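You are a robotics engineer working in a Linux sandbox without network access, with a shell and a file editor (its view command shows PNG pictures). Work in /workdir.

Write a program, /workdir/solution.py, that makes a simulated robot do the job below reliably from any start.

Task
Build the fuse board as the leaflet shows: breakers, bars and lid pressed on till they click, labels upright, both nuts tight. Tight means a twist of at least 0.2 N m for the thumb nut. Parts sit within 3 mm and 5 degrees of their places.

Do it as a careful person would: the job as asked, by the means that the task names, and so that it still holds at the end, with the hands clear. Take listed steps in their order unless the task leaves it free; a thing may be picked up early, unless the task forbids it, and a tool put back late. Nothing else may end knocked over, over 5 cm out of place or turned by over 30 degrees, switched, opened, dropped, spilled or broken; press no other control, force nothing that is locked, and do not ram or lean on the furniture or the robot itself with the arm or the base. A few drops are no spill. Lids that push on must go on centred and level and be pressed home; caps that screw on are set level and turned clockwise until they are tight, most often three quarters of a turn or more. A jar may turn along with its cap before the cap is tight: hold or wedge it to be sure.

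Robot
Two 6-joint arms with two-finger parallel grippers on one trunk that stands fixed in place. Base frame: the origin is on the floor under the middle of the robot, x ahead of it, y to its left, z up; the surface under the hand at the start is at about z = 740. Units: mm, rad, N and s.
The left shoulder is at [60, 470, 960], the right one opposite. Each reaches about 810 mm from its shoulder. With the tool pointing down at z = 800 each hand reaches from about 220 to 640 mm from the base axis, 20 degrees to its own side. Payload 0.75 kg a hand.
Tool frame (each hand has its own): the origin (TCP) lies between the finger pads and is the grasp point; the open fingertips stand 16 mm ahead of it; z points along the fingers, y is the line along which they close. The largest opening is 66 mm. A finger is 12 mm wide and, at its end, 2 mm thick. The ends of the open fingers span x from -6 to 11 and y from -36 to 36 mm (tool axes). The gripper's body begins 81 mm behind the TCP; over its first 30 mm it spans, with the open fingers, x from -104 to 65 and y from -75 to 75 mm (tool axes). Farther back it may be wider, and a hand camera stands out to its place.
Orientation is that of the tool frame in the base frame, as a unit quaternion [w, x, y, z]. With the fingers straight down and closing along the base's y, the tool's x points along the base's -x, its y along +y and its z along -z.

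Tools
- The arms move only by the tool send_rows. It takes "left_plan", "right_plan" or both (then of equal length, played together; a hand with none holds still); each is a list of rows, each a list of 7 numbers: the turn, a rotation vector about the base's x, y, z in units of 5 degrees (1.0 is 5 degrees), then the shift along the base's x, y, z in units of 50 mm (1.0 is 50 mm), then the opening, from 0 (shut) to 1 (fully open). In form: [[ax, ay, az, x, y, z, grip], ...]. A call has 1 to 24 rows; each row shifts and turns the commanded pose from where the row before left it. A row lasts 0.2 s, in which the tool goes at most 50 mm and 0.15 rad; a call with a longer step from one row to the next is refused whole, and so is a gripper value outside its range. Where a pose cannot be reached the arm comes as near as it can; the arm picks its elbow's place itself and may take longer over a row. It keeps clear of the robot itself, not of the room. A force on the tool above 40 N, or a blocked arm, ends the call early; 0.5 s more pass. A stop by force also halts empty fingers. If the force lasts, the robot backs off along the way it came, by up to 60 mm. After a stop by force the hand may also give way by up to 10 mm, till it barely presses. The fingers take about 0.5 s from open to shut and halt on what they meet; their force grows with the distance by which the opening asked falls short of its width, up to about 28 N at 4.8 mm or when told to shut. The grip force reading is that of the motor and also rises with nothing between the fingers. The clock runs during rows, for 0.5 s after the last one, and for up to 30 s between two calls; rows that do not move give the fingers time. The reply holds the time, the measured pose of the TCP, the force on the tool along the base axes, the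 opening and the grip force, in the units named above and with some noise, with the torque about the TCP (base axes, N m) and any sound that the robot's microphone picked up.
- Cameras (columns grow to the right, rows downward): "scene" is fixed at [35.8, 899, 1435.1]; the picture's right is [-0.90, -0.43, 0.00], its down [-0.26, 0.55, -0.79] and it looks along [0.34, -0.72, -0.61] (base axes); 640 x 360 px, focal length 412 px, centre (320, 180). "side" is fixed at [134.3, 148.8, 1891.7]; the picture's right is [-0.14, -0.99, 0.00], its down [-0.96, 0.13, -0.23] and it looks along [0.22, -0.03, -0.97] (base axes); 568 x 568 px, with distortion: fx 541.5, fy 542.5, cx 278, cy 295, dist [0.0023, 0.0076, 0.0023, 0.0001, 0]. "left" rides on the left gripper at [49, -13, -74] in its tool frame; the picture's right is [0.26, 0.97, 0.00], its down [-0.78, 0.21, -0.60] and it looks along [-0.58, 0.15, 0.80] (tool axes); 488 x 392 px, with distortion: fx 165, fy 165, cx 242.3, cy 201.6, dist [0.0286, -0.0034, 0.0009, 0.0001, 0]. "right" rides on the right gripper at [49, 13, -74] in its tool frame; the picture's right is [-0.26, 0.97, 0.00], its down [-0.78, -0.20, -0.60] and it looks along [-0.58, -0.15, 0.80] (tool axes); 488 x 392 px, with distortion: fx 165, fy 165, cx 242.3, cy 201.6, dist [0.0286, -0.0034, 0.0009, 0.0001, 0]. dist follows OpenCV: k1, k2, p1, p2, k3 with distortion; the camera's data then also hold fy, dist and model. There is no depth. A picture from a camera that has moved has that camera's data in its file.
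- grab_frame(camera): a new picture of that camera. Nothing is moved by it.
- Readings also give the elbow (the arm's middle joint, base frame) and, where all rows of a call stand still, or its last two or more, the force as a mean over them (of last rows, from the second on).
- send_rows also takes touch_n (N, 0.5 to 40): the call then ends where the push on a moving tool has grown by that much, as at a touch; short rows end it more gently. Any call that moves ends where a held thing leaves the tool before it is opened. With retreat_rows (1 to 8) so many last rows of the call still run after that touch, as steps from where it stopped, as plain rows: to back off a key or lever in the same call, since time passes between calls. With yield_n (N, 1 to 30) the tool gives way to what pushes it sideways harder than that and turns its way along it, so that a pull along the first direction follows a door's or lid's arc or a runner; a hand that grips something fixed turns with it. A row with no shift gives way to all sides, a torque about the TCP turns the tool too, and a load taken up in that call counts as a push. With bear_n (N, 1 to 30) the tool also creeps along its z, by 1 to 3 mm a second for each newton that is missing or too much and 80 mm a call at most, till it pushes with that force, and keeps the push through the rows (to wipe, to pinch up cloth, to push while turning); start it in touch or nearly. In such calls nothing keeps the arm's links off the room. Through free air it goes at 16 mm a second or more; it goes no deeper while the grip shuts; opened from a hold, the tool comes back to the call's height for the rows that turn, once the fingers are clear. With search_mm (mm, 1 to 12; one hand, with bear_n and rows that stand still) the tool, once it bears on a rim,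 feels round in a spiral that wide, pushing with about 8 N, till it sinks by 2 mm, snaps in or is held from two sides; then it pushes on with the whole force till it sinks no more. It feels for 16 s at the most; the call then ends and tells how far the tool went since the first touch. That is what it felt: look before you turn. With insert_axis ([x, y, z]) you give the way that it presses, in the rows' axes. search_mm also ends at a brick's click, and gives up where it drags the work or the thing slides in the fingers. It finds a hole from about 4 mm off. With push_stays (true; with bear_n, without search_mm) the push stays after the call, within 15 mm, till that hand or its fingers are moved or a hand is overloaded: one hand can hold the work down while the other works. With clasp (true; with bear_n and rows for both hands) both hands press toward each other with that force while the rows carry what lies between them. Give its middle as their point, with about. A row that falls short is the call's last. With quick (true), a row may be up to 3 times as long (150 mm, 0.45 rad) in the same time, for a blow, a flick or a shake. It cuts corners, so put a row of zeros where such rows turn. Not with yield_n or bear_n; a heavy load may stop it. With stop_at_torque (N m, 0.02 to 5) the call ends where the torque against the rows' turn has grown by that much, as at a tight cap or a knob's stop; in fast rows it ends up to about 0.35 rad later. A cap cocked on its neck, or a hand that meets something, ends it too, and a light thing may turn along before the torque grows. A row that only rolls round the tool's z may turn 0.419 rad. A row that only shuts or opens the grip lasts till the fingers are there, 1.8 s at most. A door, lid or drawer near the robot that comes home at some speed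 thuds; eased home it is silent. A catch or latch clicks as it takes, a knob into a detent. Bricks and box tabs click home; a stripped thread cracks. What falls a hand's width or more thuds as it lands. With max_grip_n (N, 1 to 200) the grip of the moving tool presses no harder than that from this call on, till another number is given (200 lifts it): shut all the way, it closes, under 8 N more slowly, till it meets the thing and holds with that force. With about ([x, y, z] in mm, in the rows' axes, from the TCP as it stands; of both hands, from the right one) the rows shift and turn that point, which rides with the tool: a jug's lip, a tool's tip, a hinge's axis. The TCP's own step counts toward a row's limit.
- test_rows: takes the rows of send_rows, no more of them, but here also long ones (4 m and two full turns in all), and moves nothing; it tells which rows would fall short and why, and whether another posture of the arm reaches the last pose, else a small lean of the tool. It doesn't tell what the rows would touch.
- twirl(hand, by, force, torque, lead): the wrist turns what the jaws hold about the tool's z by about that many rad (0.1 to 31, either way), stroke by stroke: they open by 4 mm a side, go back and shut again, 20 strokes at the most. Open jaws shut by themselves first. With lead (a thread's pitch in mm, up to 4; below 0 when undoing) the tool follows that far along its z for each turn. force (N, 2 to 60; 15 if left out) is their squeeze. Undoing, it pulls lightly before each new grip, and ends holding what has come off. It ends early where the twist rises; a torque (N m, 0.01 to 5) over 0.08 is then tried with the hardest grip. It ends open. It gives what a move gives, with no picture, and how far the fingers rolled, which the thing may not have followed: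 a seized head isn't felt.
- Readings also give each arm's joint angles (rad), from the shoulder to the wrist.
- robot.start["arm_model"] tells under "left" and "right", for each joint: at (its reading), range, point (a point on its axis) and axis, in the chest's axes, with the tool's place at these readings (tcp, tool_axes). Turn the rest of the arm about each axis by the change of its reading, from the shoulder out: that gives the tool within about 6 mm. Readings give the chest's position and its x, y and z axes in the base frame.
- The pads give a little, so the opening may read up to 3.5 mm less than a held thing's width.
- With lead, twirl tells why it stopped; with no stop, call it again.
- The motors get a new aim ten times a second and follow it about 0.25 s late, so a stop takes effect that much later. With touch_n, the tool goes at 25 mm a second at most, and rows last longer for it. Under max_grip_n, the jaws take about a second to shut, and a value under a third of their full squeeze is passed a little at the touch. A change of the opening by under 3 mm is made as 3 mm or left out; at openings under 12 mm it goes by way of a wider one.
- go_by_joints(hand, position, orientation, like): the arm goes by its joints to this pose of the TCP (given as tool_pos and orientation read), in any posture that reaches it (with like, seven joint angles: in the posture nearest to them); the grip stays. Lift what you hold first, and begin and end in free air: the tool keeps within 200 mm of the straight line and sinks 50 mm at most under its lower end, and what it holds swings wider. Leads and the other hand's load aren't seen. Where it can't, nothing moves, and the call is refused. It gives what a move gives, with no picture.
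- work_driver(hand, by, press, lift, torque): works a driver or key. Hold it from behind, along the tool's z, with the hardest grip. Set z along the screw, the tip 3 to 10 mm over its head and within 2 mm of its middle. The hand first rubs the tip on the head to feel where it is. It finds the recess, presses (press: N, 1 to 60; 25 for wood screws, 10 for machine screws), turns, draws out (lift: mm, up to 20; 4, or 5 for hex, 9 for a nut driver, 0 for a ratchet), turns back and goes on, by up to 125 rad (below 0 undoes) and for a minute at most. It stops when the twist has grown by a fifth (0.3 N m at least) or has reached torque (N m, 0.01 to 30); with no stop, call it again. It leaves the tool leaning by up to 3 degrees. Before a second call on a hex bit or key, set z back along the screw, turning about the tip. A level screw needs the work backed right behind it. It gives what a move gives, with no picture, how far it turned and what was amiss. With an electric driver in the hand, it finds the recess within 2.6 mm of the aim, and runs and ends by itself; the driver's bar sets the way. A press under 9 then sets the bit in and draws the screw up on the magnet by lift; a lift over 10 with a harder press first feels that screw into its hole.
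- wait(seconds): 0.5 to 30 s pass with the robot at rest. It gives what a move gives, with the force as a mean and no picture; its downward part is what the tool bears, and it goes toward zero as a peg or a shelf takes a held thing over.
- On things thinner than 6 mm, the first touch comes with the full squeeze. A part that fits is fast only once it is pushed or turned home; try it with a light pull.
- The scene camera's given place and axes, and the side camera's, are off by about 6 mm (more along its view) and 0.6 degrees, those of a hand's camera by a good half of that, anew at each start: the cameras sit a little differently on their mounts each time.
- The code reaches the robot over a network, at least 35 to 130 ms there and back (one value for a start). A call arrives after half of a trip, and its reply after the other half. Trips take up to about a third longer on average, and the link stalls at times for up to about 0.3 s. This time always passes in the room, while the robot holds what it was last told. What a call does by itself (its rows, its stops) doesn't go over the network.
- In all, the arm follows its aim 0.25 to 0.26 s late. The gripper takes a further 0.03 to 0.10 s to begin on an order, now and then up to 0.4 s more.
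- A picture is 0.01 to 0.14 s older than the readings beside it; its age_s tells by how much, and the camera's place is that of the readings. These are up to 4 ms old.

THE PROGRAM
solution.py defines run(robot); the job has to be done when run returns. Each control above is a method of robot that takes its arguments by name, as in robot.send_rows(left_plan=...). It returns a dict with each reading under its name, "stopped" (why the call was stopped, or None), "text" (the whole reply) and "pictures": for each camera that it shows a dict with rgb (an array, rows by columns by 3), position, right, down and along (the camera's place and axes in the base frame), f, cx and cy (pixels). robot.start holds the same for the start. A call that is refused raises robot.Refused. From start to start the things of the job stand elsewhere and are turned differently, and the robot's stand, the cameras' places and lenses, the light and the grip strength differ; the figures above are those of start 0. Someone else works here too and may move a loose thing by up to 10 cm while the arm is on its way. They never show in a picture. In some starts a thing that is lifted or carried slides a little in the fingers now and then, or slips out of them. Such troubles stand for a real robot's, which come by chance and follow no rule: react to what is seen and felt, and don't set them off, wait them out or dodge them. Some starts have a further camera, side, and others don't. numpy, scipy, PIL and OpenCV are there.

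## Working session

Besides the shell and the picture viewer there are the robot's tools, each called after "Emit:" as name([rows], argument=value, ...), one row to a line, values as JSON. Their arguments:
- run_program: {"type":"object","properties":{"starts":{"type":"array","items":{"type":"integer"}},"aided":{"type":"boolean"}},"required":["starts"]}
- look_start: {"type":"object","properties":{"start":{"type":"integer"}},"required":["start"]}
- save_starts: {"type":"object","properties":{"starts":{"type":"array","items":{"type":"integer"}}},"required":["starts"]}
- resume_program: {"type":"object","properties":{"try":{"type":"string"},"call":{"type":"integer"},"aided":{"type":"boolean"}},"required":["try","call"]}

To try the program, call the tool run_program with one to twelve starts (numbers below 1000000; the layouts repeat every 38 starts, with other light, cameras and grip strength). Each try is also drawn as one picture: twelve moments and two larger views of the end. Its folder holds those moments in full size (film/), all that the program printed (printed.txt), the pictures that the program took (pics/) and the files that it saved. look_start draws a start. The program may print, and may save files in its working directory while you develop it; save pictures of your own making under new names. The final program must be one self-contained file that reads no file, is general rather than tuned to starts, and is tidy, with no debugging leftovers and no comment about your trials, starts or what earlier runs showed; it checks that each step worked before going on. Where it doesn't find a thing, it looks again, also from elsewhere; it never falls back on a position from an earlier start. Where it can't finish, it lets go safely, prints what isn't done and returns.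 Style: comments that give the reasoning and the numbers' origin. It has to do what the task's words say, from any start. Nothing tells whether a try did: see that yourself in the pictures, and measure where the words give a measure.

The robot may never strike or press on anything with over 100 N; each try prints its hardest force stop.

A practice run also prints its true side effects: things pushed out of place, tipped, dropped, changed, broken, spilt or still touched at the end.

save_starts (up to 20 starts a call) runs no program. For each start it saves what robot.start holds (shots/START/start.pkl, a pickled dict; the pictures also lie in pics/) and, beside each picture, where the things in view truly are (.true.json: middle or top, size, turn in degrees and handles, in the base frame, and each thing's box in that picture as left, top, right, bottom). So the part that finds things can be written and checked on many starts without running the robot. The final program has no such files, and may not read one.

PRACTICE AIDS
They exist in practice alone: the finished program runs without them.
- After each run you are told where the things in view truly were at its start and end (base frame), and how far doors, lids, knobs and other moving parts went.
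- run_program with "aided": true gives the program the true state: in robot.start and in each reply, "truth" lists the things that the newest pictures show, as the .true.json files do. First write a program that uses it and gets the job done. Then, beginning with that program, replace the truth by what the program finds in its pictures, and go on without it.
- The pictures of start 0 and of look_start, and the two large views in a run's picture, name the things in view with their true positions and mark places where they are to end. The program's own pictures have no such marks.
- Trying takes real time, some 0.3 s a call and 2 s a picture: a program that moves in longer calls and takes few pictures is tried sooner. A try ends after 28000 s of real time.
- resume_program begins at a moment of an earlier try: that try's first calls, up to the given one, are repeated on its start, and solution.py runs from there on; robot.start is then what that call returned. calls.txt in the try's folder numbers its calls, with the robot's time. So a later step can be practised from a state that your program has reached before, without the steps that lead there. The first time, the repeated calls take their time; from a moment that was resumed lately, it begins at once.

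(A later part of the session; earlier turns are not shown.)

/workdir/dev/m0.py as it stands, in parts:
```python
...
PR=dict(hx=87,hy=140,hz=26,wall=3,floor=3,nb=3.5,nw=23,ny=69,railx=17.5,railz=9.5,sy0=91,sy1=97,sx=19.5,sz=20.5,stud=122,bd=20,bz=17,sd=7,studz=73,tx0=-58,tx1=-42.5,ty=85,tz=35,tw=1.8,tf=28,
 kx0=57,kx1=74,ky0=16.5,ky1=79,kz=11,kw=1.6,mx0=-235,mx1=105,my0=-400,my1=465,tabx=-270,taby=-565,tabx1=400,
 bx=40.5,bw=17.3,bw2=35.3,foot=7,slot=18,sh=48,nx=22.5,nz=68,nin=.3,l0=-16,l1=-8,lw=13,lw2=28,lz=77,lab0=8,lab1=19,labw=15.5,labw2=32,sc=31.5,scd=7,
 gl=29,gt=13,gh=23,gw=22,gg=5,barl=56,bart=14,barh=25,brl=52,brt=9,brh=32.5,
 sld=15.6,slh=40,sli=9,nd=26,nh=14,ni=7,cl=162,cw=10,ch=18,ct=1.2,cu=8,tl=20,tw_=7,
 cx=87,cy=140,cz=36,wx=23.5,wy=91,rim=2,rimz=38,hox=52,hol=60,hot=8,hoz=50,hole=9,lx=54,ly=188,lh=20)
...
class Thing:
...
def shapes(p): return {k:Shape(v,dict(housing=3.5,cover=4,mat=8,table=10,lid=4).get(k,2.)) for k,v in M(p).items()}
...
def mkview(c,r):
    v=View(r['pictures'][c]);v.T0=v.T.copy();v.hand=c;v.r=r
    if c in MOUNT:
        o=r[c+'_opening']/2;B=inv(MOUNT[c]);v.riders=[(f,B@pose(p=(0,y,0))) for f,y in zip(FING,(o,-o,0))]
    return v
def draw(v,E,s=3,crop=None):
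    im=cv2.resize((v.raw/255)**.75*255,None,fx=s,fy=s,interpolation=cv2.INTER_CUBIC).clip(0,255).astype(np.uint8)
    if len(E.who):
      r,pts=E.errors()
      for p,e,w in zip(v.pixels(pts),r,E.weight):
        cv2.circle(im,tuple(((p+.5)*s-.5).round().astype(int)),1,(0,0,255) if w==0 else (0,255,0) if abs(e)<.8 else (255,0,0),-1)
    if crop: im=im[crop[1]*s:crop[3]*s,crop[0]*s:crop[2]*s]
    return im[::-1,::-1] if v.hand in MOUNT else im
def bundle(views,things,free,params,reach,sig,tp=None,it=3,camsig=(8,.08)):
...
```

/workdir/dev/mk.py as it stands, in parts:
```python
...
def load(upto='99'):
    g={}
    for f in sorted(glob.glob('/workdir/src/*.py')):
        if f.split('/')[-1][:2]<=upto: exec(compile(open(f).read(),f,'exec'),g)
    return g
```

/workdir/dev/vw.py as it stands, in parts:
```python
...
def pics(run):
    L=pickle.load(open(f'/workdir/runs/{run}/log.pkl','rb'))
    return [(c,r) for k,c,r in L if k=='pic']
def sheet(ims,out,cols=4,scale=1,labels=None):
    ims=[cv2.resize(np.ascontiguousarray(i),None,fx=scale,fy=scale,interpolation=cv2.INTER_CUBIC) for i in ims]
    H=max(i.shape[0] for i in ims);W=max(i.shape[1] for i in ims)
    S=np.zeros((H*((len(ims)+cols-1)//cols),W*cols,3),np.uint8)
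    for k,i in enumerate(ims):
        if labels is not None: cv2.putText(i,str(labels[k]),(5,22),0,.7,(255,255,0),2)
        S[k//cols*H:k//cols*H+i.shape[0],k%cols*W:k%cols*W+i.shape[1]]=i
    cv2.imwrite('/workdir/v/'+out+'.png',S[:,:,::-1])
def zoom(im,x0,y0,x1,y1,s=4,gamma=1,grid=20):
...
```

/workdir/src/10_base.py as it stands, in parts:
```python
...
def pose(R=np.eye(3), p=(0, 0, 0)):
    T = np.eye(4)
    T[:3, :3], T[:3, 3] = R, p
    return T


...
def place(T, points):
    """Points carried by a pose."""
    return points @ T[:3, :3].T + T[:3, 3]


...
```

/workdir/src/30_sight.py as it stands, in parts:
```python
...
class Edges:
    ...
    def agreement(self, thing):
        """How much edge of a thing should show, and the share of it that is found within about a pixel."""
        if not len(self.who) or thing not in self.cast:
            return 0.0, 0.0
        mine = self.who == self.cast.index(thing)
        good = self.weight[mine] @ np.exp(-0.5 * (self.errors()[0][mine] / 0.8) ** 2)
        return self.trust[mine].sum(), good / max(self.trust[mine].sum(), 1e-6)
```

```bash
cd /workdir; cat dev/m0.py dev/k0.py dev/mk.py dev/vw.py lib0.py
```

```text
# parametric models + offline bundle adjustment
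import sys;sys.path.insert(0,'/workdir/dev');sys.path.insert(0,'/workdir')
import mk;globals().update(mk.load('30'))
import json,os,pickle
PR=dict(hx=87,hy=140,hz=26,wall=3,floor=3,nb=3.5,nw=23,ny=69,railx=17.5,railz=9.5,sy0=91,sy1=97,sx=19.5,sz=20.5,stud=122,bd=20,bz=17,sd=7,studz=73,tx0=-58,tx1=-42.5,ty=85,tz=35,tw=1.8,tf=28,
 kx0=57,kx1=74,ky0=16.5,ky1=79,kz=11,kw=1.6,mx0=-235,mx1=105,my0=-400,my1=465,tabx=-270,taby=-565,tabx1=400,
 bx=40.5,bw=17.3,bw2=35.3,foot=7,slot=18,sh=48,nx=22.5,nz=68,nin=.3,l0=-16,l1=-8,lw=13,lw2=28,lz=77,lab0=8,lab1=19,labw=15.5,labw2=32,sc=31.5,scd=7,
 gl=29,gt=13,gh=23,gw=22,gg=5,barl=56,bart=14,barh=25,brl=52,brt=9,brh=32.5,
 sld=15.6,slh=40,sli=9,nd=26,nh=14,ni=7,cl=162,cw=10,ch=18,ct=1.2,cu=8,tl=20,tw_=7,
 cx=87,cy=140,cz=36,wx=23.5,wy=91,rim=2,rimz=38,hox=52,hol=60,hot=8,hoz=50,hole=9,lx=54,ly=188,lh=20)
if os.path.exists('/workdir/dev/pr.json'): PR.update(json.load(open('/workdir/dev/pr.json')))
def frame(xs,ys,zs,w,c):
    return [box((xs[0],xs[0]+w),ys,zs,c),box((xs[1]-w,xs[1]),ys,zs,c),box(xs,(ys[0],ys[0]+w),zs,c),box(xs,(ys[1]-w,ys[1]),zs,c)]
def M(p):
    P=types.SimpleNamespace(**p);o={}
    h=[box(2*P.hx,2*P.hy,(0,P.floor),'white'),box((P.hx-P.wall,P.hx),2*P.hy,(0,P.hz),'white'),box((-P.hx,P.wall-P.hx),2*P.hy,(0,P.nb),'white')]
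    e=[-P.hy,-P.ny-P.nw/2,-P.ny+P.nw/2,-P.nw/2,P.nw/2,P.ny-P.nw/2,P.ny+P.nw/2,P.hy]
    h+=[box((-P.hx,P.wall-P.hx),e[i:i+2],(0,P.hz),'white') for i in (0,2,4,6)]
    h+=[box(2*P.railx,2*P.sy0,(P.floor,P.railz),'steel'),box((P.tx0,P.tx1),2*P.ty,(P.floor,P.tf),'white')]+frame((P.tx0,P.tx1),(-P.ty,P.ty),(P.tf,P.tz),P.tw,'white')
    for s in(1,-1):
        S=lambda a,b:sorted((s*a,s*b))
        h+=[box(2*P.hx,S(P.hy-P.wall,P.hy),(0,P.hz),'white'),box(2*P.sx,S(P.sy0,P.sy1),(P.floor,P.sz),'black'),rod(0,s*P.stud,P.bd,(P.floor,P.bz),'white'),rod(0,s*P.stud,P.sd,(P.bz,P.studz),'white')]
        h+=frame((P.kx0,P.kx1),S(P.ky0,P.ky1),(P.floor,P.kz),P.kw,'blue' if s>0 else 'green')
    o['housing']=h
    def brk(w,c,lw,labw,lever=True):
        b=[box(2*P.bx,w,(P.foot,P.sh),'white'),box((-P.bx,-P.slot),w,(0,P.foot),'white'),box((P.slot,P.bx),w,(0,P.foot),'white'),box(2*P.nx,w-2*P.nin,(P.sh,P.nz),c)]
        if lever: b+=[box((P.l0,P.l1),lw,(P.nz,P.lz),'black'),box((P.lab0,P.lab1),labw,(P.nz,P.nz+.1),'white',False)]
        return b
    for c in('blue','green','orange'): o[c]=brk(P.bw,c,P.lw,P.labw)
    o['blank']=brk(P.bw,'grey',0,0,False);o['main']=brk(P.bw2,'red',P.lw2,P.labw2);o['trip']=brk(P.bw2,'yellow',P.lw2,P.labw2)
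    o['grommet']=[box((-P.gt/2,-P.gg/2),P.gl,(0,P.gh),'black'),box((P.gg/2,P.gt/2),P.gl,(0,P.gh),'black'),box(P.gg,P.gw,(0,P.gh),'black')]
    for n,c in(('neutral','blue'),('earth','green')): o[n]=[box(P.bart,P.barl,(0,P.barh),c),box(P.brt,P.brl,(P.barh,P.brh),'brass')]
    o['sleeve']=[rod(0,0,P.sld,(0,P.slh),'black'),rod(0,0,P.sli,(-.1,P.slh+.1),'hole',solid=False)]
    o['nut']=[rod(0,0,P.nd,(0,P.nh),'brass'),rod(0,0,P.ni,(-.1,P.nh+.1),'hole',solid=False)]
    o['comb']=[box(P.cw,P.cl,(0,P.ch),'white'),box(P.cu,P.cl-2,(P.ch,P.ch+P.ct),'copper')]+[box((P.cu/2,P.tl),(y-P.tw_/2,y+P.tw_/2),(P.ch,P.ch+P.ct),'copper') for y in np.arange(-63,64,18)]
    c=[box(2*P.cx,(P.wy,P.cy),(P.cz-3,P.cz),'white'),box(2*P.cx,(-P.cy,-P.wy),(P.cz-3,P.cz),'white'),box((P.wx,P.cx),2*P.cy,(P.cz-3,P.cz),'white'),box((-P.cx,-P.wx),2*P.cy,(P.cz-3,P.cz),'white')]
    c+=frame((-P.cx,P.cx),(-P.cy,P.cy),(0,P.cz),3,'white')+frame((-P.wx-P.rim,P.wx+P.rim),(-P.wy-P.rim,P.wy+P.rim),(P.cz,P.rimz),P.rim,'white')
    for s in(1,-1): c+=[box((s*P.hox-P.hot/2,s*P.hox+P.hot/2),P.hol,(P.cz,P.hoz),'white'),rod(0,s*P.stud,P.hole,(P.cz-1,P.cz+.1),'hole',solid=False)]
    o['cover']=c
    o['lid']=[box(P.lx,P.ly,(0,P.lh),'smoke')]
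    o['mat']=[box((P.mx0,P.mx1),(P.my0,P.my1),(-8,0),'mat')]
    o['table']=[box((P.tabx,P.tabx1),(P.taby,850),(-38,-8),'wood')]
    return o
import types
class Thing:
    plain=True
    def __init__(s,kind,T,shape=None): s.kind=kind;s.T=T;s.shape=shape
def shapes(p): return {k:Shape(v,dict(housing=3.5,cover=4,mat=8,table=10,lid=4).get(k,2.)) for k,v in M(p).items()}
def fingers():
    out=[]
    for s in(1,-1):
        tip=[(x,s*y,z) for x,z in((-3,18),(7,20.5)) for y in(0,2)]+[(x,s*y,-35) for x in(-19,19.5) for y in(4,19)]
        bump=[(x,s*y,z) for x,z in((19,-34),(27,-41),(28,-49),(19,-57),(-20,-57),(-20,-34)) for y in(5,25.5)]
        t=Thing('finger',None,Shape([(np.array(tip,float),'black',True),(np.array(bump,float),'black',True),box(39,sorted((6*s,26*s)),(-85,-55),'black')]));t.plain=False;out.append(t)
    t=Thing('palm',None,Shape([box((-104,30),200,(-110,-79),'black')]));t.plain=False
    return out+[t]
FING=fingers()
MOUNT={h:pose(Rotation.from_matrix(np.array([[-.256*s,.9667,0],[-.776,-.2055*s,-.5964],[-.5765,-.1527*s,.8027]]).T).as_matrix(),[48.8,13*s,-74.5]) for h,s in(('left',-1),('right',1))}
def mkview(c,r):
    v=View(r['pictures'][c]);v.T0=v.T.copy();v.hand=c;v.r=r
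    if c in MOUNT:
        o=r[c+'_opening']/2;B=inv(MOUNT[c]);v.riders=[(f,B@pose(p=(0,y,0))) for f,y in zip(FING,(o,-o,0))]
    return v
def draw(v,E,s=3,crop=None):
    im=cv2.resize((v.raw/255)**.75*255,None,fx=s,fy=s,interpolation=cv2.INTER_CUBIC).clip(0,255).astype(np.uint8)
    if len(E.who):
      r,pts=E.errors()
      for p,e,w in zip(v.pixels(pts),r,E.weight):
        cv2.circle(im,tuple(((p+.5)*s-.5).round().astype(int)),1,(0,0,255) if w==0 else (0,255,0) if abs(e)<.8 else (255,0,0),-1)
    if crop: im=im[crop[1]*s:crop[3]*s,crop[0]*s:crop[2]*s]
    return im[::-1,::-1] if v.hand in MOUNT else im
def bundle(views,things,free,params,reach,sig,tp=None,it=3,camsig=(8,.08)):
    "things: function view->list; free: list of things; params: names"
    Es=[Edges(v,things(v),things(v)) for v in views]
    for E in Es: E.match(reach)
    nv,nf,npar=len(views),len(free),len(params);n=6*(nv+nf)+npar
    base={k:np.vstack([c for c,_,_ in v]) for k,v in M(PR).items()};D={}
    kinds={t.kind for E in Es for t in E.cast if t.kind in base};sh={t.kind:t.shape for E in Es for t in E.cast}
    for k in kinds: D[k]=np.zeros((len(sh[k].points),3,npar))
    for j,name in enumerate(params):
        m=M({**PR,name:PR[name]+.01})
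        for k in kinds:
            d=(np.vstack([c for c,_,_ in m[k]])-base[k])/.01;rc=sh[k].recipe
            D[k][:,:,j]=d[rc[:,0].astype(int)]*(1-rc[:,2:])+d[rc[:,1].astype(int)]*rc[:,2:]
    dp=np.zeros(npar)
    for _ in range(it):
        H=np.zeros((n,n));b=np.zeros(n);tot=[]
        for i,(v,E) in enumerate(zip(views,Es)):
            if not len(E.who): continue
            r,pts=E.errors();a=E.across*v.f;g=np.c_[a,-dot(a,pts[:,:2])/pts[:,2]]/pts[:,2:]@v.T[:3,:3].T;W=place(v.T,pts)
            J=np.zeros((len(r),n));J[:,6*i:6*i+6]=-np.c_[g,np.cross(W-v.T[:3,3],g)]
            for k,t in enumerate(E.cast):
                m=E.who==k
                if not m.any(): continue
                if t in free: j=6*(nv+free.index(t));J[m,j:j+6]=np.c_[g[m],np.cross(W[m]-t.T[:3,3],g[m])]
                if npar: J[m,n-npar:]=np.einsum('ki,kij->kj',g[m]@t.T[:3,:3],D[t.kind][E.sample[m]])
            if npar: r=r+J[:,n-npar:]@dp
            w=E.weight/(1+(r/sig)**2)**2/.5**2;H+=J.T@(J*w[:,None]);b-=J.T@(w*r);tot.append(np.abs(r[E.weight>.3]))
        def pri(j,T,T0,s): 
            w=1/np.array(s)**2;H[j:j+6,j:j+6]+=np.diag(w);b[j:j+6]+=w*gap(T,T0)
        for i,v in enumerate(views): pri(6*i,v.T,v.T1,[camsig[0]]*3+[camsig[1]]*3)
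        for i,t in enumerate(free): pri(6*(nv+i),t.T,t.T0,t.sig)
        for j in range(npar): H[n-npar+j,n-npar+j]+=1/1.**2;b[n-npar+j]-=dp[j]/1.**2
        x=np.linalg.solve(H,b)
        for i,v in enumerate(views): v.T=nudged(v.T,x[6*i:6*i+6]);v.H=H[6*i:6*i+6,6*i:6*i+6]
        for i,t in enumerate(free): t.T=nudged(t.T,x[6*(nv+i):6*(nv+i)+6])
        dp+=x[n-npar:]
    sd=np.sqrt(np.diag(np.linalg.inv(H)))[n-npar:]
    for k,d in zip(params,dp): PR[k]=round(PR[k]+d,3)
    return Es,np.median(np.concatenate(tot)),dict(zip(params,sd))
import numpy as np, pickle, time
from scipy.spatial.transform import Rotation as Rot
def rot(v): return Rot.from_rotvec(v).as_matrix()
def logR(R): return Rot.from_matrix(R).as_rotvec()
def q2R(q): return Rot.from_quat([q[1],q[2],q[3],q[0]]).as_matrix()
def Rx(a): return rot([a,0,0])
def Ry(a): return rot([0,a,0])
def Rz(a): return rot([0,0,a])
def T_(R,p):
    T=np.eye(4);T[:3,:3]=R;T[:3,3]=p;return T
UP=np.hypot(300,60);BEND=np.arctan2(60,300);FORE=300.;HAND=199.7
SG={'left':-1,'right':1}
def SH(h): return np.array([60,-470*SG[h],960.])
TOOL=np.array([[0,0,1.],[0,1,0],[-1,0,0]])  # tool axes in the last link's (x forward)
def fk(h,q,full=False):
    s=SG[h];R1=Rz(s*q[0]);R2=R1@Ry(q[1]);E=SH(h)+R2@[60,0,300]
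    R3=R2@Ry(q[2]-np.pi/2);W=E+R3@[FORE,0,0];R4=R3@Rx(s*q[3]);R5=R4@Ry(q[4]);R6=R5@Rx(s*q[5])
    T=T_(R6@TOOL,W+R6@[HAND,0,0])
    if not full: return T
    ax=np.array([[0,0,s],R1[:,1],R1[:,1],s*R3[:,0],R4[:,1],s*R5[:,0]]);pt=np.array([SH(h),SH(h),E,W,W,W])
    return T,ax,pt
def jac(h,q):
    T,ax,pt=fk(h,q,True); return np.vstack([np.cross(ax,T[:3,3]-pt).T,ax.T])
def ik(h,T):
    s=SG[h];R6=T[:3,:3]@TOOL.T;W=T[:3,3]-HAND*R6[:,0]-SH(h)
    d=np.linalg.norm(W)
    if d>604: return None
    yaw=np.arctan2(W[1],W[0]);el=np.arctan2(W[2],np.hypot(W[0],W[1]))
    a=np.arccos((UP**2+d*d-FORE**2)/(2*UP*d));b=np.arccos((FORE**2+d*d-UP**2)/(2*FORE*d))
    q2=np.pi/2-el-a-BEND;p=b-el;q3=p+np.pi/2-q2
    M=(Rz(yaw)@Ry(p)).T@R6
    q5=np.arccos(np.clip(M[0,0],-1,1));q4=np.arctan2(M[1,0],-M[2,0]);q6=np.arctan2(M[0,1],M[0,2])
    return np.array([s*yaw,q2,q3,s*q4,q5,s*q6])
def q6(r,h): return np.delete(np.array(r[h+'_joint angles']),2)
def Tr(r,h): return T_(q2R(r[h+'_orientation']),r[h+'_tool_pos'])
DOWN=np.diag([-1.,1,-1])
def ori(yaw=0,tilt=0,roll=0):
    "yaw about z; tilt>0: fingers point forward; roll about the horizontal forward axis"
    return Rz(np.radians(yaw))@Rx(np.radians(roll))@Ry(-np.radians(tilt))@DOWN
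class Dev:
    def __init__(s,robot):
        s.robot=robot;s.r=robot.start;s.log=[('start',None,robot.start)]
        s.cmd={h:Tr(s.r,h) for h in SG};s.g={h:1. for h in SG}
    def rows(s,h,Ts,g=None,hold=0,**kw):
        if g is not None: s.g[h]=g
        rows=[];T0=s.cmd[h]
        for T in Ts:
            rows.append(list(np.degrees(logR(T[:3,:3]@T0[:3,:3].T))/5)+list((T[:3,3]-T0[:3,3])/50)+[s.g[h]]);T0=T
        rows+=[[0]*6+[s.g[h]]]*hold
        for i in range(0,len(rows),24): s.r=s.robot.send_rows(**{h+'_plan':rows[i:i+24]},**kw)
        s.cmd[h]=T0;s.log.append(('move',{k:v.copy() for k,v in s.cmd.items()},s.r));return s.r
    def move(s,h,p,R,g=None,hold=2,step=35,**kw):
        T0=s.cmd[h];T1=T_(R,p);dp=T1[:3,3]-T0[:3,3];dr=logR(R@T0[:3,:3].T)
        n=int(max(1,np.ceil(np.linalg.norm(dp)/step),np.ceil(np.linalg.norm(dr)/.12)))
        Ts=[T_(rot(dr*k/n)@T0[:3,:3],T0[:3,3]+dp*k/n) for k in range(1,n+1)]
        for T in Ts:
            q=ik(h,T)
            if q is None or abs(q[5])>3 or q[4]>2.15 or q[4]<.15: print('unreachable',h,p,q);return None
        return s.rows(h,Ts,g,hold,**kw)
    def grab(s,c):
        g=s.robot.grab_frame(camera=c);s.log.append(('pic',c,dict(s.r,pictures=g['pictures'],truth=g.get('truth'))));return g['pictures'][c]
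    def save(s): pickle.dump(s.log,open('log.pkl','wb'))
import glob,sys,types
def source(upto='99'):
    return ''.join(open(f).read() for f in sorted(glob.glob('/workdir/src/*.py')) if f.split('/')[-1][:2]<=upto)
def load(upto='99'):
    g={}
    for f in sorted(glob.glob('/workdir/src/*.py')):
        if f.split('/')[-1][:2]<=upto: exec(compile(open(f).read(),f,'exec'),g)
    return g
import pickle,cv2,numpy as np
def pics(run):
    L=pickle.load(open(f'/workdir/runs/{run}/log.pkl','rb'))
    return [(c,r) for k,c,r in L if k=='pic']
def sheet(ims,out,cols=4,scale=1,labels=None):
    ims=[cv2.resize(np.ascontiguousarray(i),None,fx=scale,fy=scale,interpolation=cv2.INTER_CUBIC) for i in ims]
    H=max(i.shape[0] for i in ims);W=max(i.shape[1] for i in ims)
    S=np.zeros((H*((len(ims)+cols-1)//cols),W*cols,3),np.uint8)
    for k,i in enumerate(ims):
        if labels is not None: cv2.putText(i,str(labels[k]),(5,22),0,.7,(255,255,0),2)
        S[k//cols*H:k//cols*H+i.shape[0],k%cols*W:k%cols*W+i.shape[1]]=i
    cv2.imwrite('/workdir/v/'+out+'.png',S[:,:,::-1])
def zoom(im,x0,y0,x1,y1,s=4,gamma=1,grid=20):
    a=im[y0:y1,x0:x1].astype(np.float32)/255
    a=(cv2.resize(a**gamma,None,fx=s,fy=s,interpolation=cv2.INTER_CUBIC).clip(0,1)*255).astype(np.uint8).copy()
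    if grid:
        for x in range(-(-x0//grid)*grid,x1,grid):
            cv2.putText(a,str(x),(int((x-x0+.5)*s)-12,12),0,.4,(255,255,0),1)
            for y in range(-(-y0//grid)*grid,y1,grid): cv2.circle(a,(int((x-x0+.5)*s),int((y-y0+.5)*s)),1,(255,0,255),-1)
        for y in range(-(-y0//grid)*grid,y1,grid): cv2.putText(a,str(y),(0,int((y-y0+.5)*s)+4),0,.4,(255,255,0),1)
    return a
import pickle,json,cv2,numpy as np
def load(s): return pickle.load(open(f'/workdir/shots/{s}/start.pkl','rb'))
def truth(s):
    out={}
    for c in ['scene','side','left','right']:
        try: t=json.load(open(f'/workdir/shots/{s}/pics/000_{c}.true.json'))
        except Exception: continue
        for th in t['things']:
            key=(th['name'],tuple(th.get('centre',th.get('top',[0]))))
            out[key]=th
    return list(out.values())
def ray(p,u,v):
    K=np.array([[p['f'],0,p['cx']],[0,p.get('fy',p['f']),p['cy']],[0,0,1]])
    d=np.array(p.get('dist',np.zeros(5)),float)
    x,y=cv2.undistortPoints(np.array([[[u,v]]],float),K,d)[0,0]
    return np.array(p['position']),x*np.array(p['right'])+y*np.array(p['down'])+np.array(p['along'])
def onz(p,u,v,z):
    o,d=ray(p,u,v); return o+d*(z-o[2])/d[2]
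def tri(*obs):
    A=np.zeros((3,3));b=np.zeros(3)
    for p,u,v in obs:
        o,d=ray(p,u,v); d=d/np.linalg.norm(d); M=np.eye(3)-np.outer(d,d); A+=M;b+=M@o
    return np.linalg.solve(A,b)
```

```bash
cd /workdir; cat dev/t1.py dev/t2.py solution.py
```

```text
from m0 import *;from vw import pics,sheet;import time
P=pics('004_start0');S=shapes(PR);org=np.array([530,100,748.])
def TH(k,c,R=np.eye(3)): return Thing(k,pose(R,np.array(c)-R@S[k].middle),S[k])
Rz=lambda a:rot(Z*a*DEG)
W=[Thing(k,pose(p=org),S[k]) for k in('table','mat','housing')]
W+=[TH(k,c) for k,c in[('blue',(468,-265,786.5)),('blue',(578,-105,786.5)),('green',(468,-220,786.5)),('green',(468,-175,786.5))]]+[TH('cover',(607,478,773),Rz(82))]
V=[mkview(*p) for p in P];ims=[]
for i,v in enumerate(V):
    if v.hand=='left': v.T=nudged(v.T,np.r_[-4,-3,0,np.array([1.4,-2.8,-3])*DEG])
    if v.hand=='right': v.T=nudged(v.T,np.r_[-4,3,-4,np.array([-.9,-3.7,2.2])*DEG])
    v.T1=v.T.copy()
t=time.time()
for reach,sig in((12,6),(8,4),(5,2),(3,1.5)):
    Es,m,_=bundle(V,lambda v:W,[],[],reach,sig,camsig=(3,.03));print(m,time.time()-t)
for i,(v,E) in enumerate(zip(V,Es)):
    g=gap(v.T0,v.T);print(i,v.hand,g[:3].round(1),(g[3:]/DEG).round(1),np.round(E.agreement(W[2]),2))
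sheet([draw(V[i],Es[i],2) for i in(3,14,17,33,43,29)],'a',cols=3)
pickle.dump([v.T for v in V],open('/workdir/dev/camT.pkl','wb'))
from m0 import *;from vw import pics,sheet;import time
P=pics('004_start0');S=shapes(PR);org=np.array([530,100,748.])
V=[mkview(*p) for p in P]
for v,T in zip(V,pickle.load(open('/workdir/dev/camT.pkl','rb'))): v.T=T;v.T1=T.copy()
def TH(k,c,R=np.eye(3),sig=(1,1,1,.1,.1,.1)):
    t=Thing(k,pose(R,np.array(c)-R@S[k].middle),S[k]);t.T0=t.T.copy();t.sig=sig;return t
Rz=lambda a:rot(Z*a*DEG);Rx=lambda a:rot(X*a*DEG);Ry=lambda a:rot(Y*a*DEG)
W=[Thing(k,pose(p=org),S[k]) for k in('table','mat','housing')]
lying=[Rx(90),Rx(-90)]
todo=[('main',(611,-299,765.7),lying,[35,37,38,39]),('trip',(281,76,763),[Rx(a) for a in(79,101,-79,-101)],[26,28,29,30]),('blank',(460,-88,756.7),lying,[33,43,44,46]),
 ('neutral',(333,30,765),[np.eye(3)],[26,42,44,46]),('earth',(367,-247,755),[Ry(90)],[33,40,41]),('grommet',(392,-84,759.5),[np.eye(3)],[9,33,43,46]),('grommet',(276,282,746.5),[Ry(90)],[24,25,30]),
 ('grommet',(286,189,756),[Rx(22),Ry(22)],[24,25,30]),('orange',(588,-203,756.7),lying,[37,38,48]),('comb',(385,100,757),[np.eye(3)],[1,7,9,27,28,44]),('lid',(362,455,758),[np.eye(3)],[0,21,22,23,29])]
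out=[]
for k,c,ups,vs in todo:
    vs=[V[i] for i in vs];best=[]
    for U in ups:
      for yaw in range(0,360,15):
        t=TH(k,c,Rz(yaw)@U,sig=(1,1,1,.05,.05,.2) if k not in('comb','lid') else (15,15,2,.01,.01,.2))
        try:
            for reach,sig in((9,5),(5,2),(3,1)): Es,m,_=bundle(vs,lambda v:[t],[t],[],reach,sig,camsig=(.01,.0001),it=2)
        except ValueError: continue
        a=np.array([E.agreement(t) for E in Es]);best.append(((a[:,0]@a[:,1])/a[:,0].sum(),yaw,t))
    best.sort(key=lambda b:-b[0]);t=best[0][2];print(k,[(round(b[0],2),b[1]) for b in best[:4]],place(t.T,S[k].middle).round(1),flush=True);out.append((k,t.T))
pickle.dump(out,open('/workdir/dev/objT.pkl','wb'))
from lib0 import onz
for i,uv,z in((38,(142,338),754),(42,(392,252),762)):
    v=V[i];d=v.T[:3,:3]@np.r_[v.slopes([487-uv[0],391-uv[1]])[0],1];print(v.T[:3,3]+d*(z-v.T[2,3])/d[2])
import sys;sys.path.insert(0,'/workdir/dev')
from k0 import *
def run(robot):
    d=Dev(robot)
    def V(h,p,*o,g=None):
        if d.move(h,p,ori(*o),g=g) is not None: d.grab(h)
    d.move('right',[350,-330,1000],ori(10))
    L=[([420,250,1000],0,0),([450,150,950],0,0),([480,150,880],0,0),([520,120,870],-20,15),([540,60,860],-40,25),([540,20,860],-45,35),([470,20,860],-45,20),
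       ([430,100,830],0,0),([430,160,820],20,0),([430,40,820],-20,10),([500,100,840],-90,10),([520,160,850],-90,0),([580,130,830],-30,25),([590,170,830],-10,25),([500,200,870],-120,0),
       ([540,260,870],-90,0),([560,330,860],-60,0),([560,420,860],0,0),([640,430,850],0,20),([600,520,850],40,0),([520,450,850],30,0),([420,450,850],0,0),([360,450,800],0,0),([360,380,800],60,0),
       ([330,250,800],0,0),([300,240,800],90,0),([380,120,810],0,0),([380,60,820],-60,0),([330,80,840],-120,0)]
    for i,(p,y,t) in enumerate(L): V('left',p,y,t,g=1 if i%4 else 0)
    d.grab('side');d.grab('scene')
    d.move('left',[350,330,1000],ori(-10))
    for h,x in (('left',0),):
        for p,y,t in [([720,180,960],-20,65),([720,170,900],-20,65),([700,80,930],-30,68),([690,80,880],-30,65)]: V(h,p,y,t,g=0)
    d.move('left',[350,330,1000],ori(-10))
    L=[([400,-200,1000],0,0),([450,-200,900],0,0),([460,-220,870],40,0),([500,-200,870],90,0),([570,-140,870],40,15),([600,-290,830],0,10),([600,-300,830],70,0),([520,-330,830],100,0),([380,-260,810],0,0),([350,-240,800],60,0),([340,-100,830],0,0),([420,-90,820],30,0),([440,-20,850],60,10),([520,-10,880],50,30),([340,0,830],70,0)]
    for i,(p,y,t) in enumerate(L): V('right',p,y,t,g=1 if i%4 else 0)
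    d.move('right',[400,-200,950],ori(0))
    for p,y,t in [([700,-90,960],25,68),([690,-80,900],25,68),([660,-20,900],35,68)]: V('right',p,y,t,g=0)
    d.move('right',[350,-330,1000],ori(10))
    d.grab('side');d.grab('scene')
    d.save()
```

View /workdir/start0/pics/000_side.png

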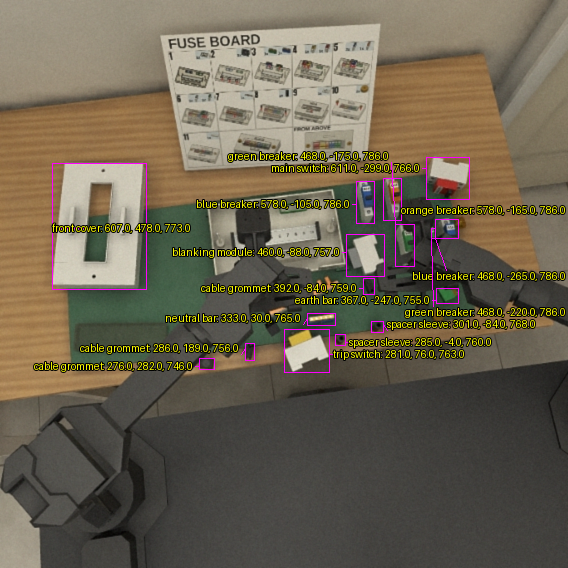

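```bash
cd /workdir/dev; cat > t3.py <<'E'
from vw import *
P=pics('004_start0')
ims=[r['pictures'][c]['rgb'][::-1,::-1] for c,r in P]
sheet([ims[i] for i in (31,47)],'a',cols=2,scale=1.6)
sheet([ims[i] for i in (3,7,11,17,22,44)],'b',cols=3,scale=1.05)
E
python t3.py
```

```text
(no output)
```

View /workdir/v/a.png

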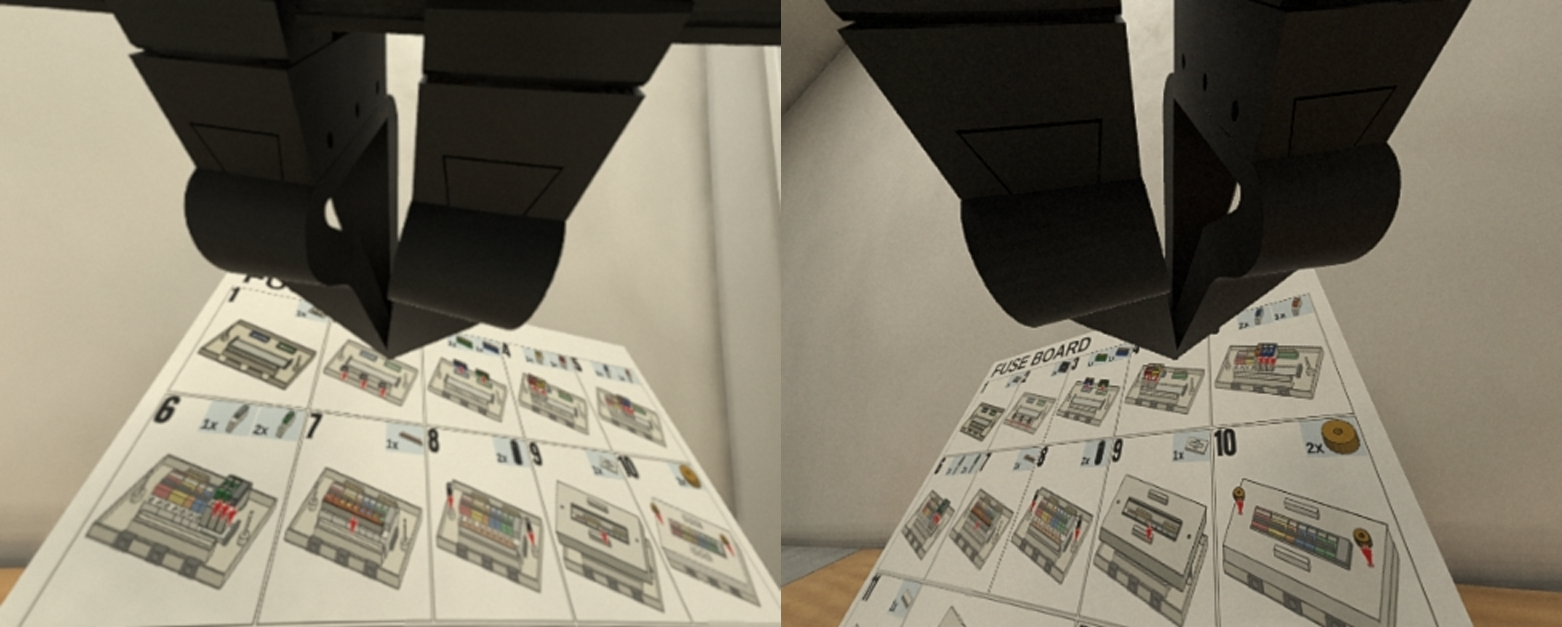

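View /workdir/v/b.png

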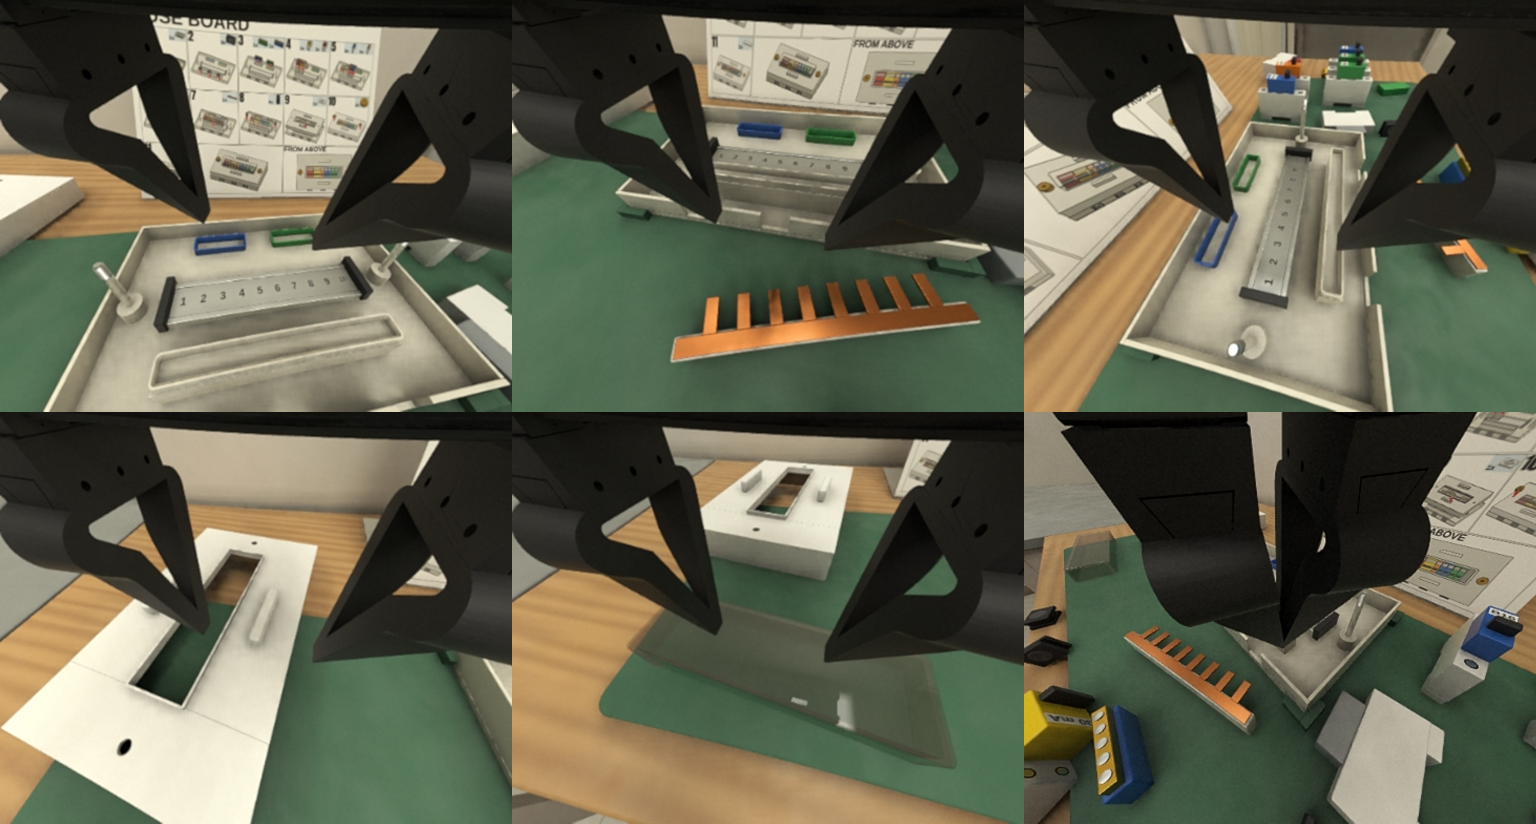

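```bash
cd /workdir/dev; cat > t4.py <<'E'
from vw import *
P=pics('004_start0')
ims=[r['pictures'][c]['rgb'][::-1,::-1] for c,r in P]
g=lambda i,*a,**k:zoom(np.ascontiguousarray(ims[i]),*a,**k,grid=0,gamma=.7)
sheet([g(44,0,230,160,392,s=3),g(26,160,200,320,362,s=3),g(25,150,200,310,362,s=3),g(28,130,200,290,362,s=3),g(41,160,200,320,362,s=3),g(42,310,190,470,352,s=3)],'a',cols=3)
sheet([ims[i] for i in (8,9,24,27,37,38,39,40,43)],'b',cols=3,scale=1.,labels=(8,9,24,27,37,38,39,40,43))
E
python t4.py
```

```text
(no output)
```

View /workdir/v/a.png

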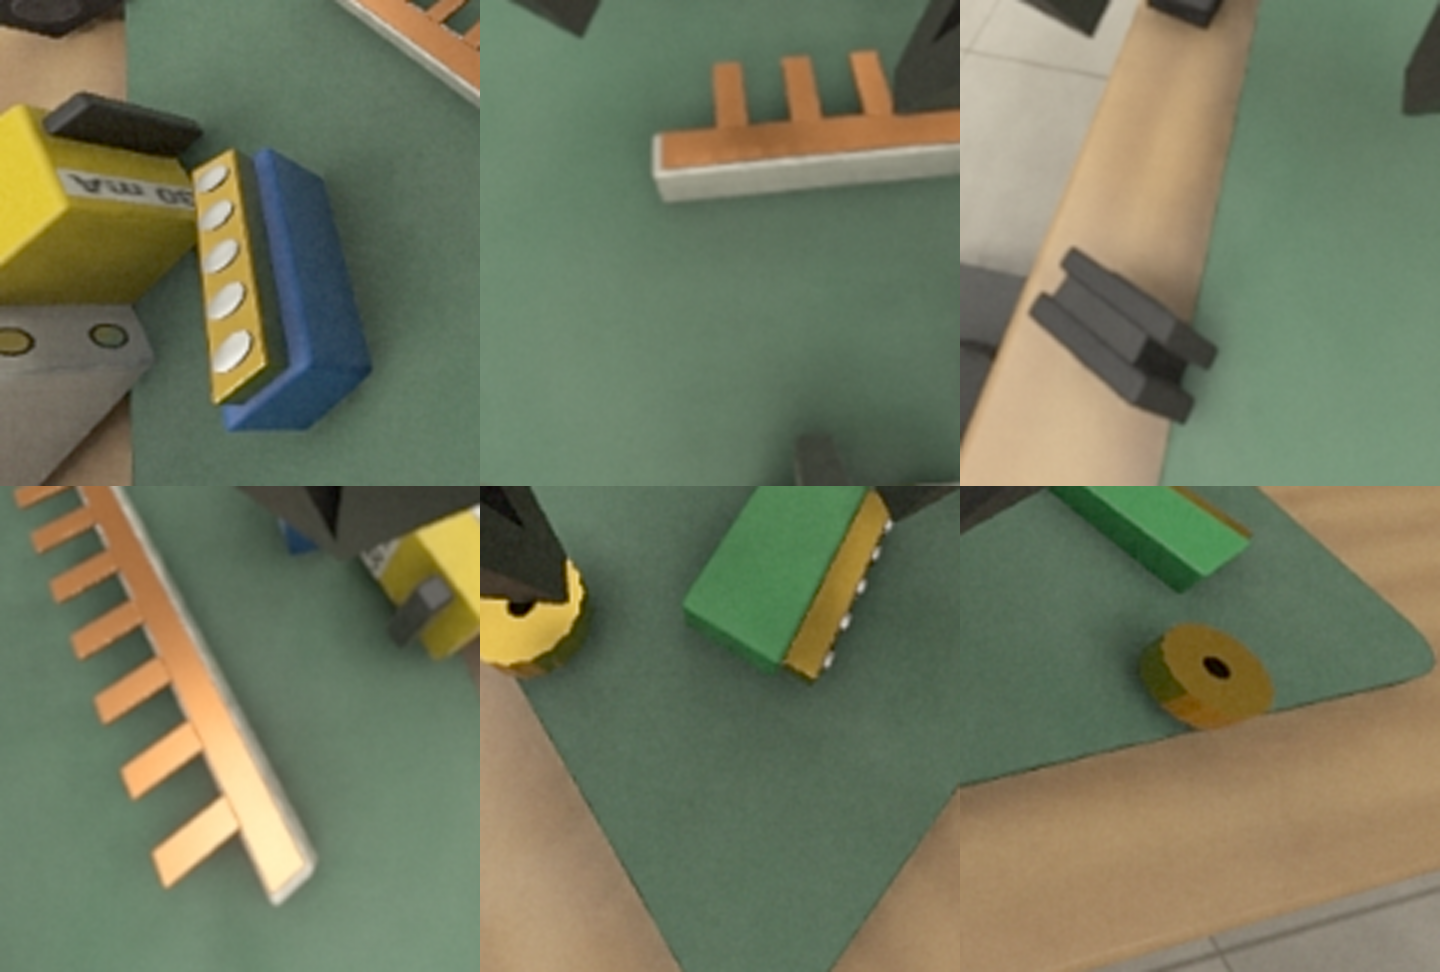

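View /workdir/v/b.png

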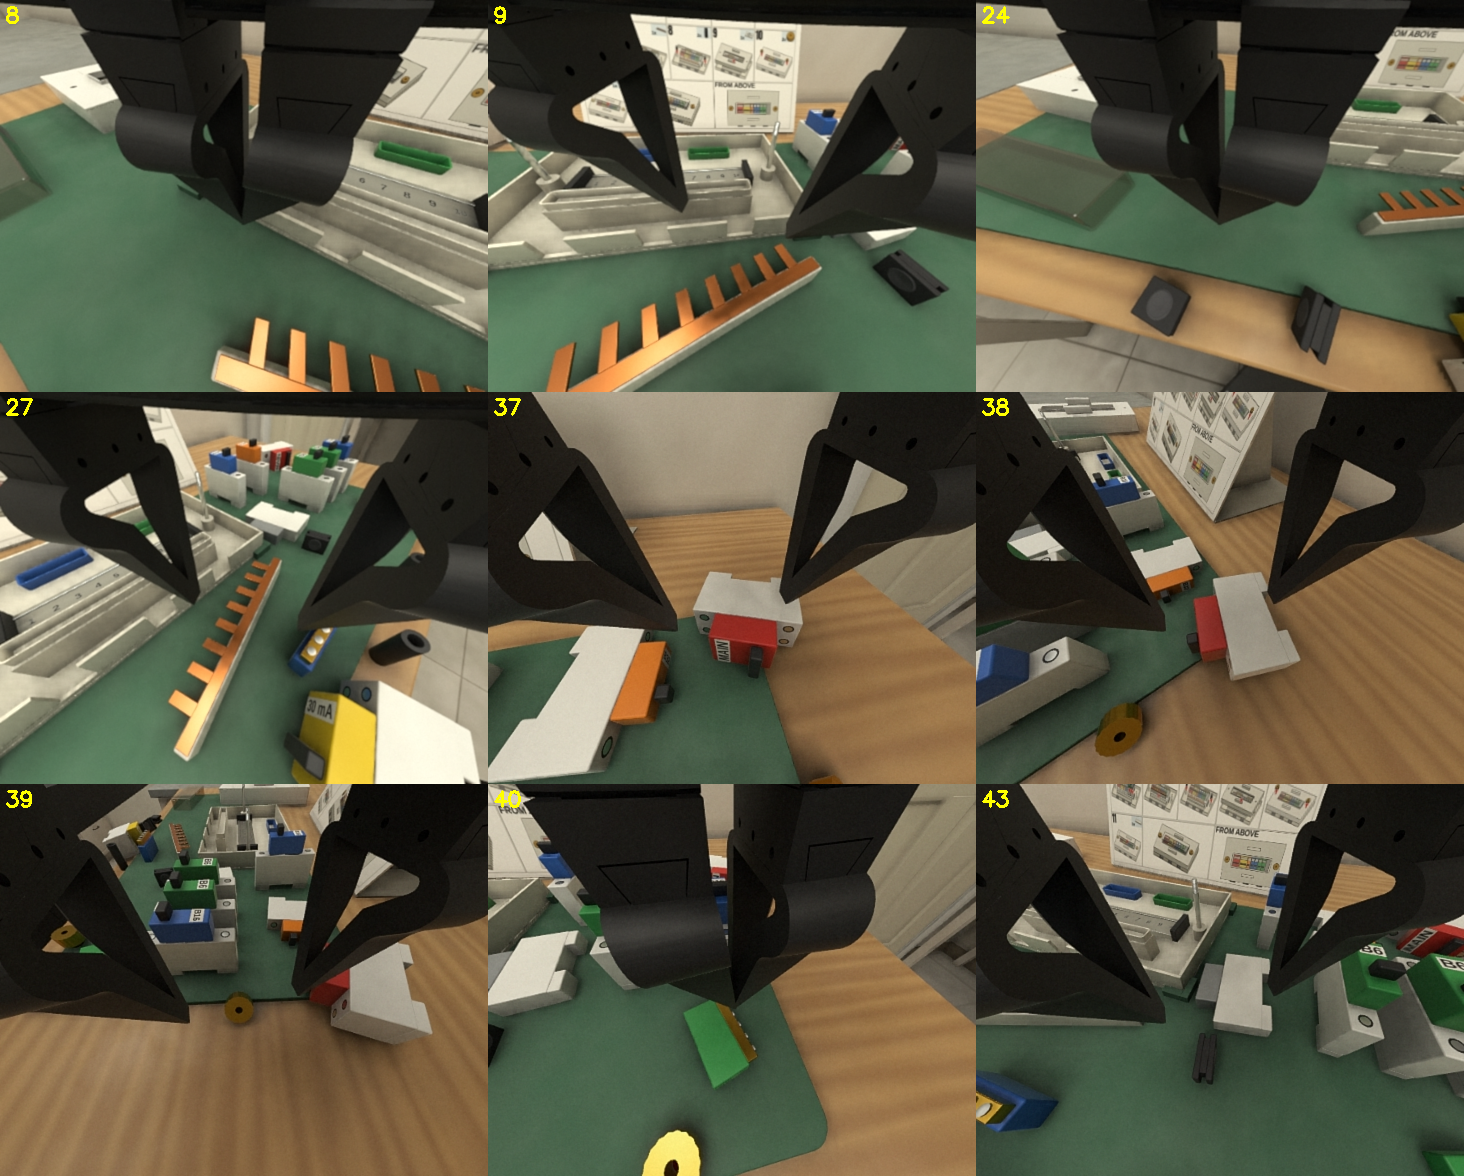

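```bash
cd /workdir/dev; cat > t5.py <<'E'
from m0 import *;from vw import pics,sheet;import time
P=pics('004_start0');org=np.array([530,100,748.])
PR.update(ch=12,cw=10.5,tl=22,tw_=6,cl=160)
S=shapes(PR)
V=[mkview(*p) for p in P]
for v,T in zip(V,pickle.load(open('/workdir/dev/camT.pkl','rb'))): v.T=T;v.T1=T.copy()
def TH(k,c,R=np.eye(3),sig=(1,1,.1,.001,.001,.03)):
    t=Thing(k,pose(R,np.array(c)-R@S[k].middle),S[k]);t.T0=t.T.copy();t.sig=sig;return t
Rz=lambda a:rot(Z*a*DEG);Rx=lambda a:rot(X*a*DEG);Ry=lambda a:rot(Y*a*DEG)
W=[Thing(k,pose(p=org),S[k]) for k in('table','mat','housing')]
F=[TH(k,c) for k,c in[('blue',(468,-265,786.5)),('blue',(578,-105,786.5)),('green',(468,-220,786.5)),('green',(468,-175,786.5))]]+[TH('cover',(607,478,773),Rz(82))]
O1=TH('orange',(578,-165,786.5));F.append(O1)
for k,T in pickle.load(open('objT.pkl','rb')):
    t=Thing(k,T,S[k]);t.sig=(1,1,.7,.03,.03,.1)
    if k in('comb','lid'):
        t.sig=(9,9,.05,.001,.001,.1);t.T[2,3]=748
    if k=='main' and T[1,0]<0:
        t.T=T@pose(Rz(180))
    print(k,T[:3,3].round(1),T[:3,:3].round(2).tolist())
    t.T0=t.T.copy();F.append(t)
    if k=='orange':O2=t
F+=[TH('sleeve',(301,-84,768)),TH('sleeve',(285,-4,760)),TH('nut',(306,-217,755),sig=(5,5,.01,.001,.001,.01))]
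def th(v):
    i=V.index(v);return W+[t for t in F if t is not(O2 if i<=36 else O1)]
pickle.dump(([v.T for v in V],[(t.kind,t.T,t.T0,t.sig) for t in F]),open('st.pkl','wb'))
for reach,sig in((6,3),(4,2)):
    Es,m,_=bundle(V,th,F,[],reach,sig,camsig=(3,.03));print(m)
for t in F:
    a=np.array([E.agreement(t) for E in Es]);print(t.kind,a[:,0].sum().round(),((a[:,0]@a[:,1])/a[:,0].sum()).round(2),place(t.T,t.shape.middle).round(1))
sheet([draw(V[i],Es[i],1.6) if 0 else cv2.resize(draw(V[i],Es[i],2),None,fx=.78,fy=.78,interpolation=cv2.INTER_AREA) for i in(7,27,22,44)],'a',cols=2)
pickle.dump(([v.T for v in V],[(t.kind,t.T,t.T0,t.sig) for t in F]),open('st.pkl','wb'))
E
time python t5.py
```

```text
main [ 647.9 -312.3  763.2] [[0.35, -0.01, -0.94], [0.94, -0.01, 0.35], [-0.01, -1.0, 0.0]]
trip [243.2  66.8 753.7] [[0.22, 0.17, 0.96], [-0.98, -0.02, 0.22], [0.05, -0.99, 0.16]]
blank [ 465.8 -121.3  754.6] [[0.99, -0.0, -0.16], [0.16, 0.01, 0.99], [0.0, -1.0, 0.01]]
neutral [331.2  29.7 750.5] [[1.0, -0.01, 0.02], [0.01, 1.0, 0.01], [-0.02, -0.01, 1.0]]
earth [ 362.  -232.4  753.1] [[0.04, 0.95, 0.31], [-0.04, 0.31, -0.95], [-1.0, 0.03, 0.05]]
grommet [392.2 -83.9 746.1] [[-0.21, -0.98, -0.0], [0.98, -0.21, 0.02], [-0.02, 0.0, 1.0]]
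grommet [285.9 281.7 748.9] [[-0.03, -0.2, -0.98], [0.15, -0.97, 0.2], [-0.99, -0.14, 0.06]]
grommet [287.6 189.5 745.7] [[-0.32, 0.88, -0.34], [-0.95, -0.3, 0.1], [-0.01, 0.36, 0.93]]
orange [ 594.4 -160.7  751.5] [[0.99, 0.01, -0.16], [-0.16, 0.03, -0.99], [-0.0, 1.0, 0.03]]
comb [377.7  97.1 748. ] [[0.98, -0.21, -0.02], [0.21, 0.98, 0.01], [0.02, -0.01, 1.0]]
lid [355.5 451.9 748. ] [[-0.98, -0.19, 0.0], [0.19, -0.98, -0.03], [0.01, -0.03, 1.0]]
0.5310058901910164
0.4864155134920997
blue 1656.0 0.72 [ 467.8 -265.7  785.4]
blue 3146.0 0.71 [ 578.3 -105.3  785.2]
green 1813.0 0.7 [ 467.8 -220.6  785.4]
green 2814.0 0.71 [ 467.9 -175.5  785.4]
cover 5640.0 0.65 [605.8 478.1 771.4]
orange 1386.0 0.7 [ 578.1 -165.3  785.2]
main 2278.0 0.66 [ 611.2 -299.5  763.3]
trip 1454.0 0.58 [280.7  76.  761.1]
blank 2534.0 0.87 [460.5 -87.7 754.5]
neutral 1245.0 0.46 [332.2  30.2 765.1]
earth 945.0 0.56 [ 366.5 -248.5  753. ]
grommet 623.0 0.75 [391.9 -83.9 757.1]
grommet 396.0 0.47 [274.1 283.  748. ]
grommet 407.0 0.54 [284.5 189.  756.9]
orange 558.0 0.72 [ 587.5 -203.2  754.3]
comb 7906.0 0.14 [384.5  97.1 755.1]
lid 928.0 0.37 [351.6 453.3 758.1]
sleeve 154.0 0.72 [299.7 -83.5 767.9]
sleeve 281.0 0.76 [284.1  -3.9 759.6]
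nut 367.0 0.41 [ 307.7 -218.6  755. ]
real	0m7.836s
user	0m9.970s
sys	0m0.365s
```

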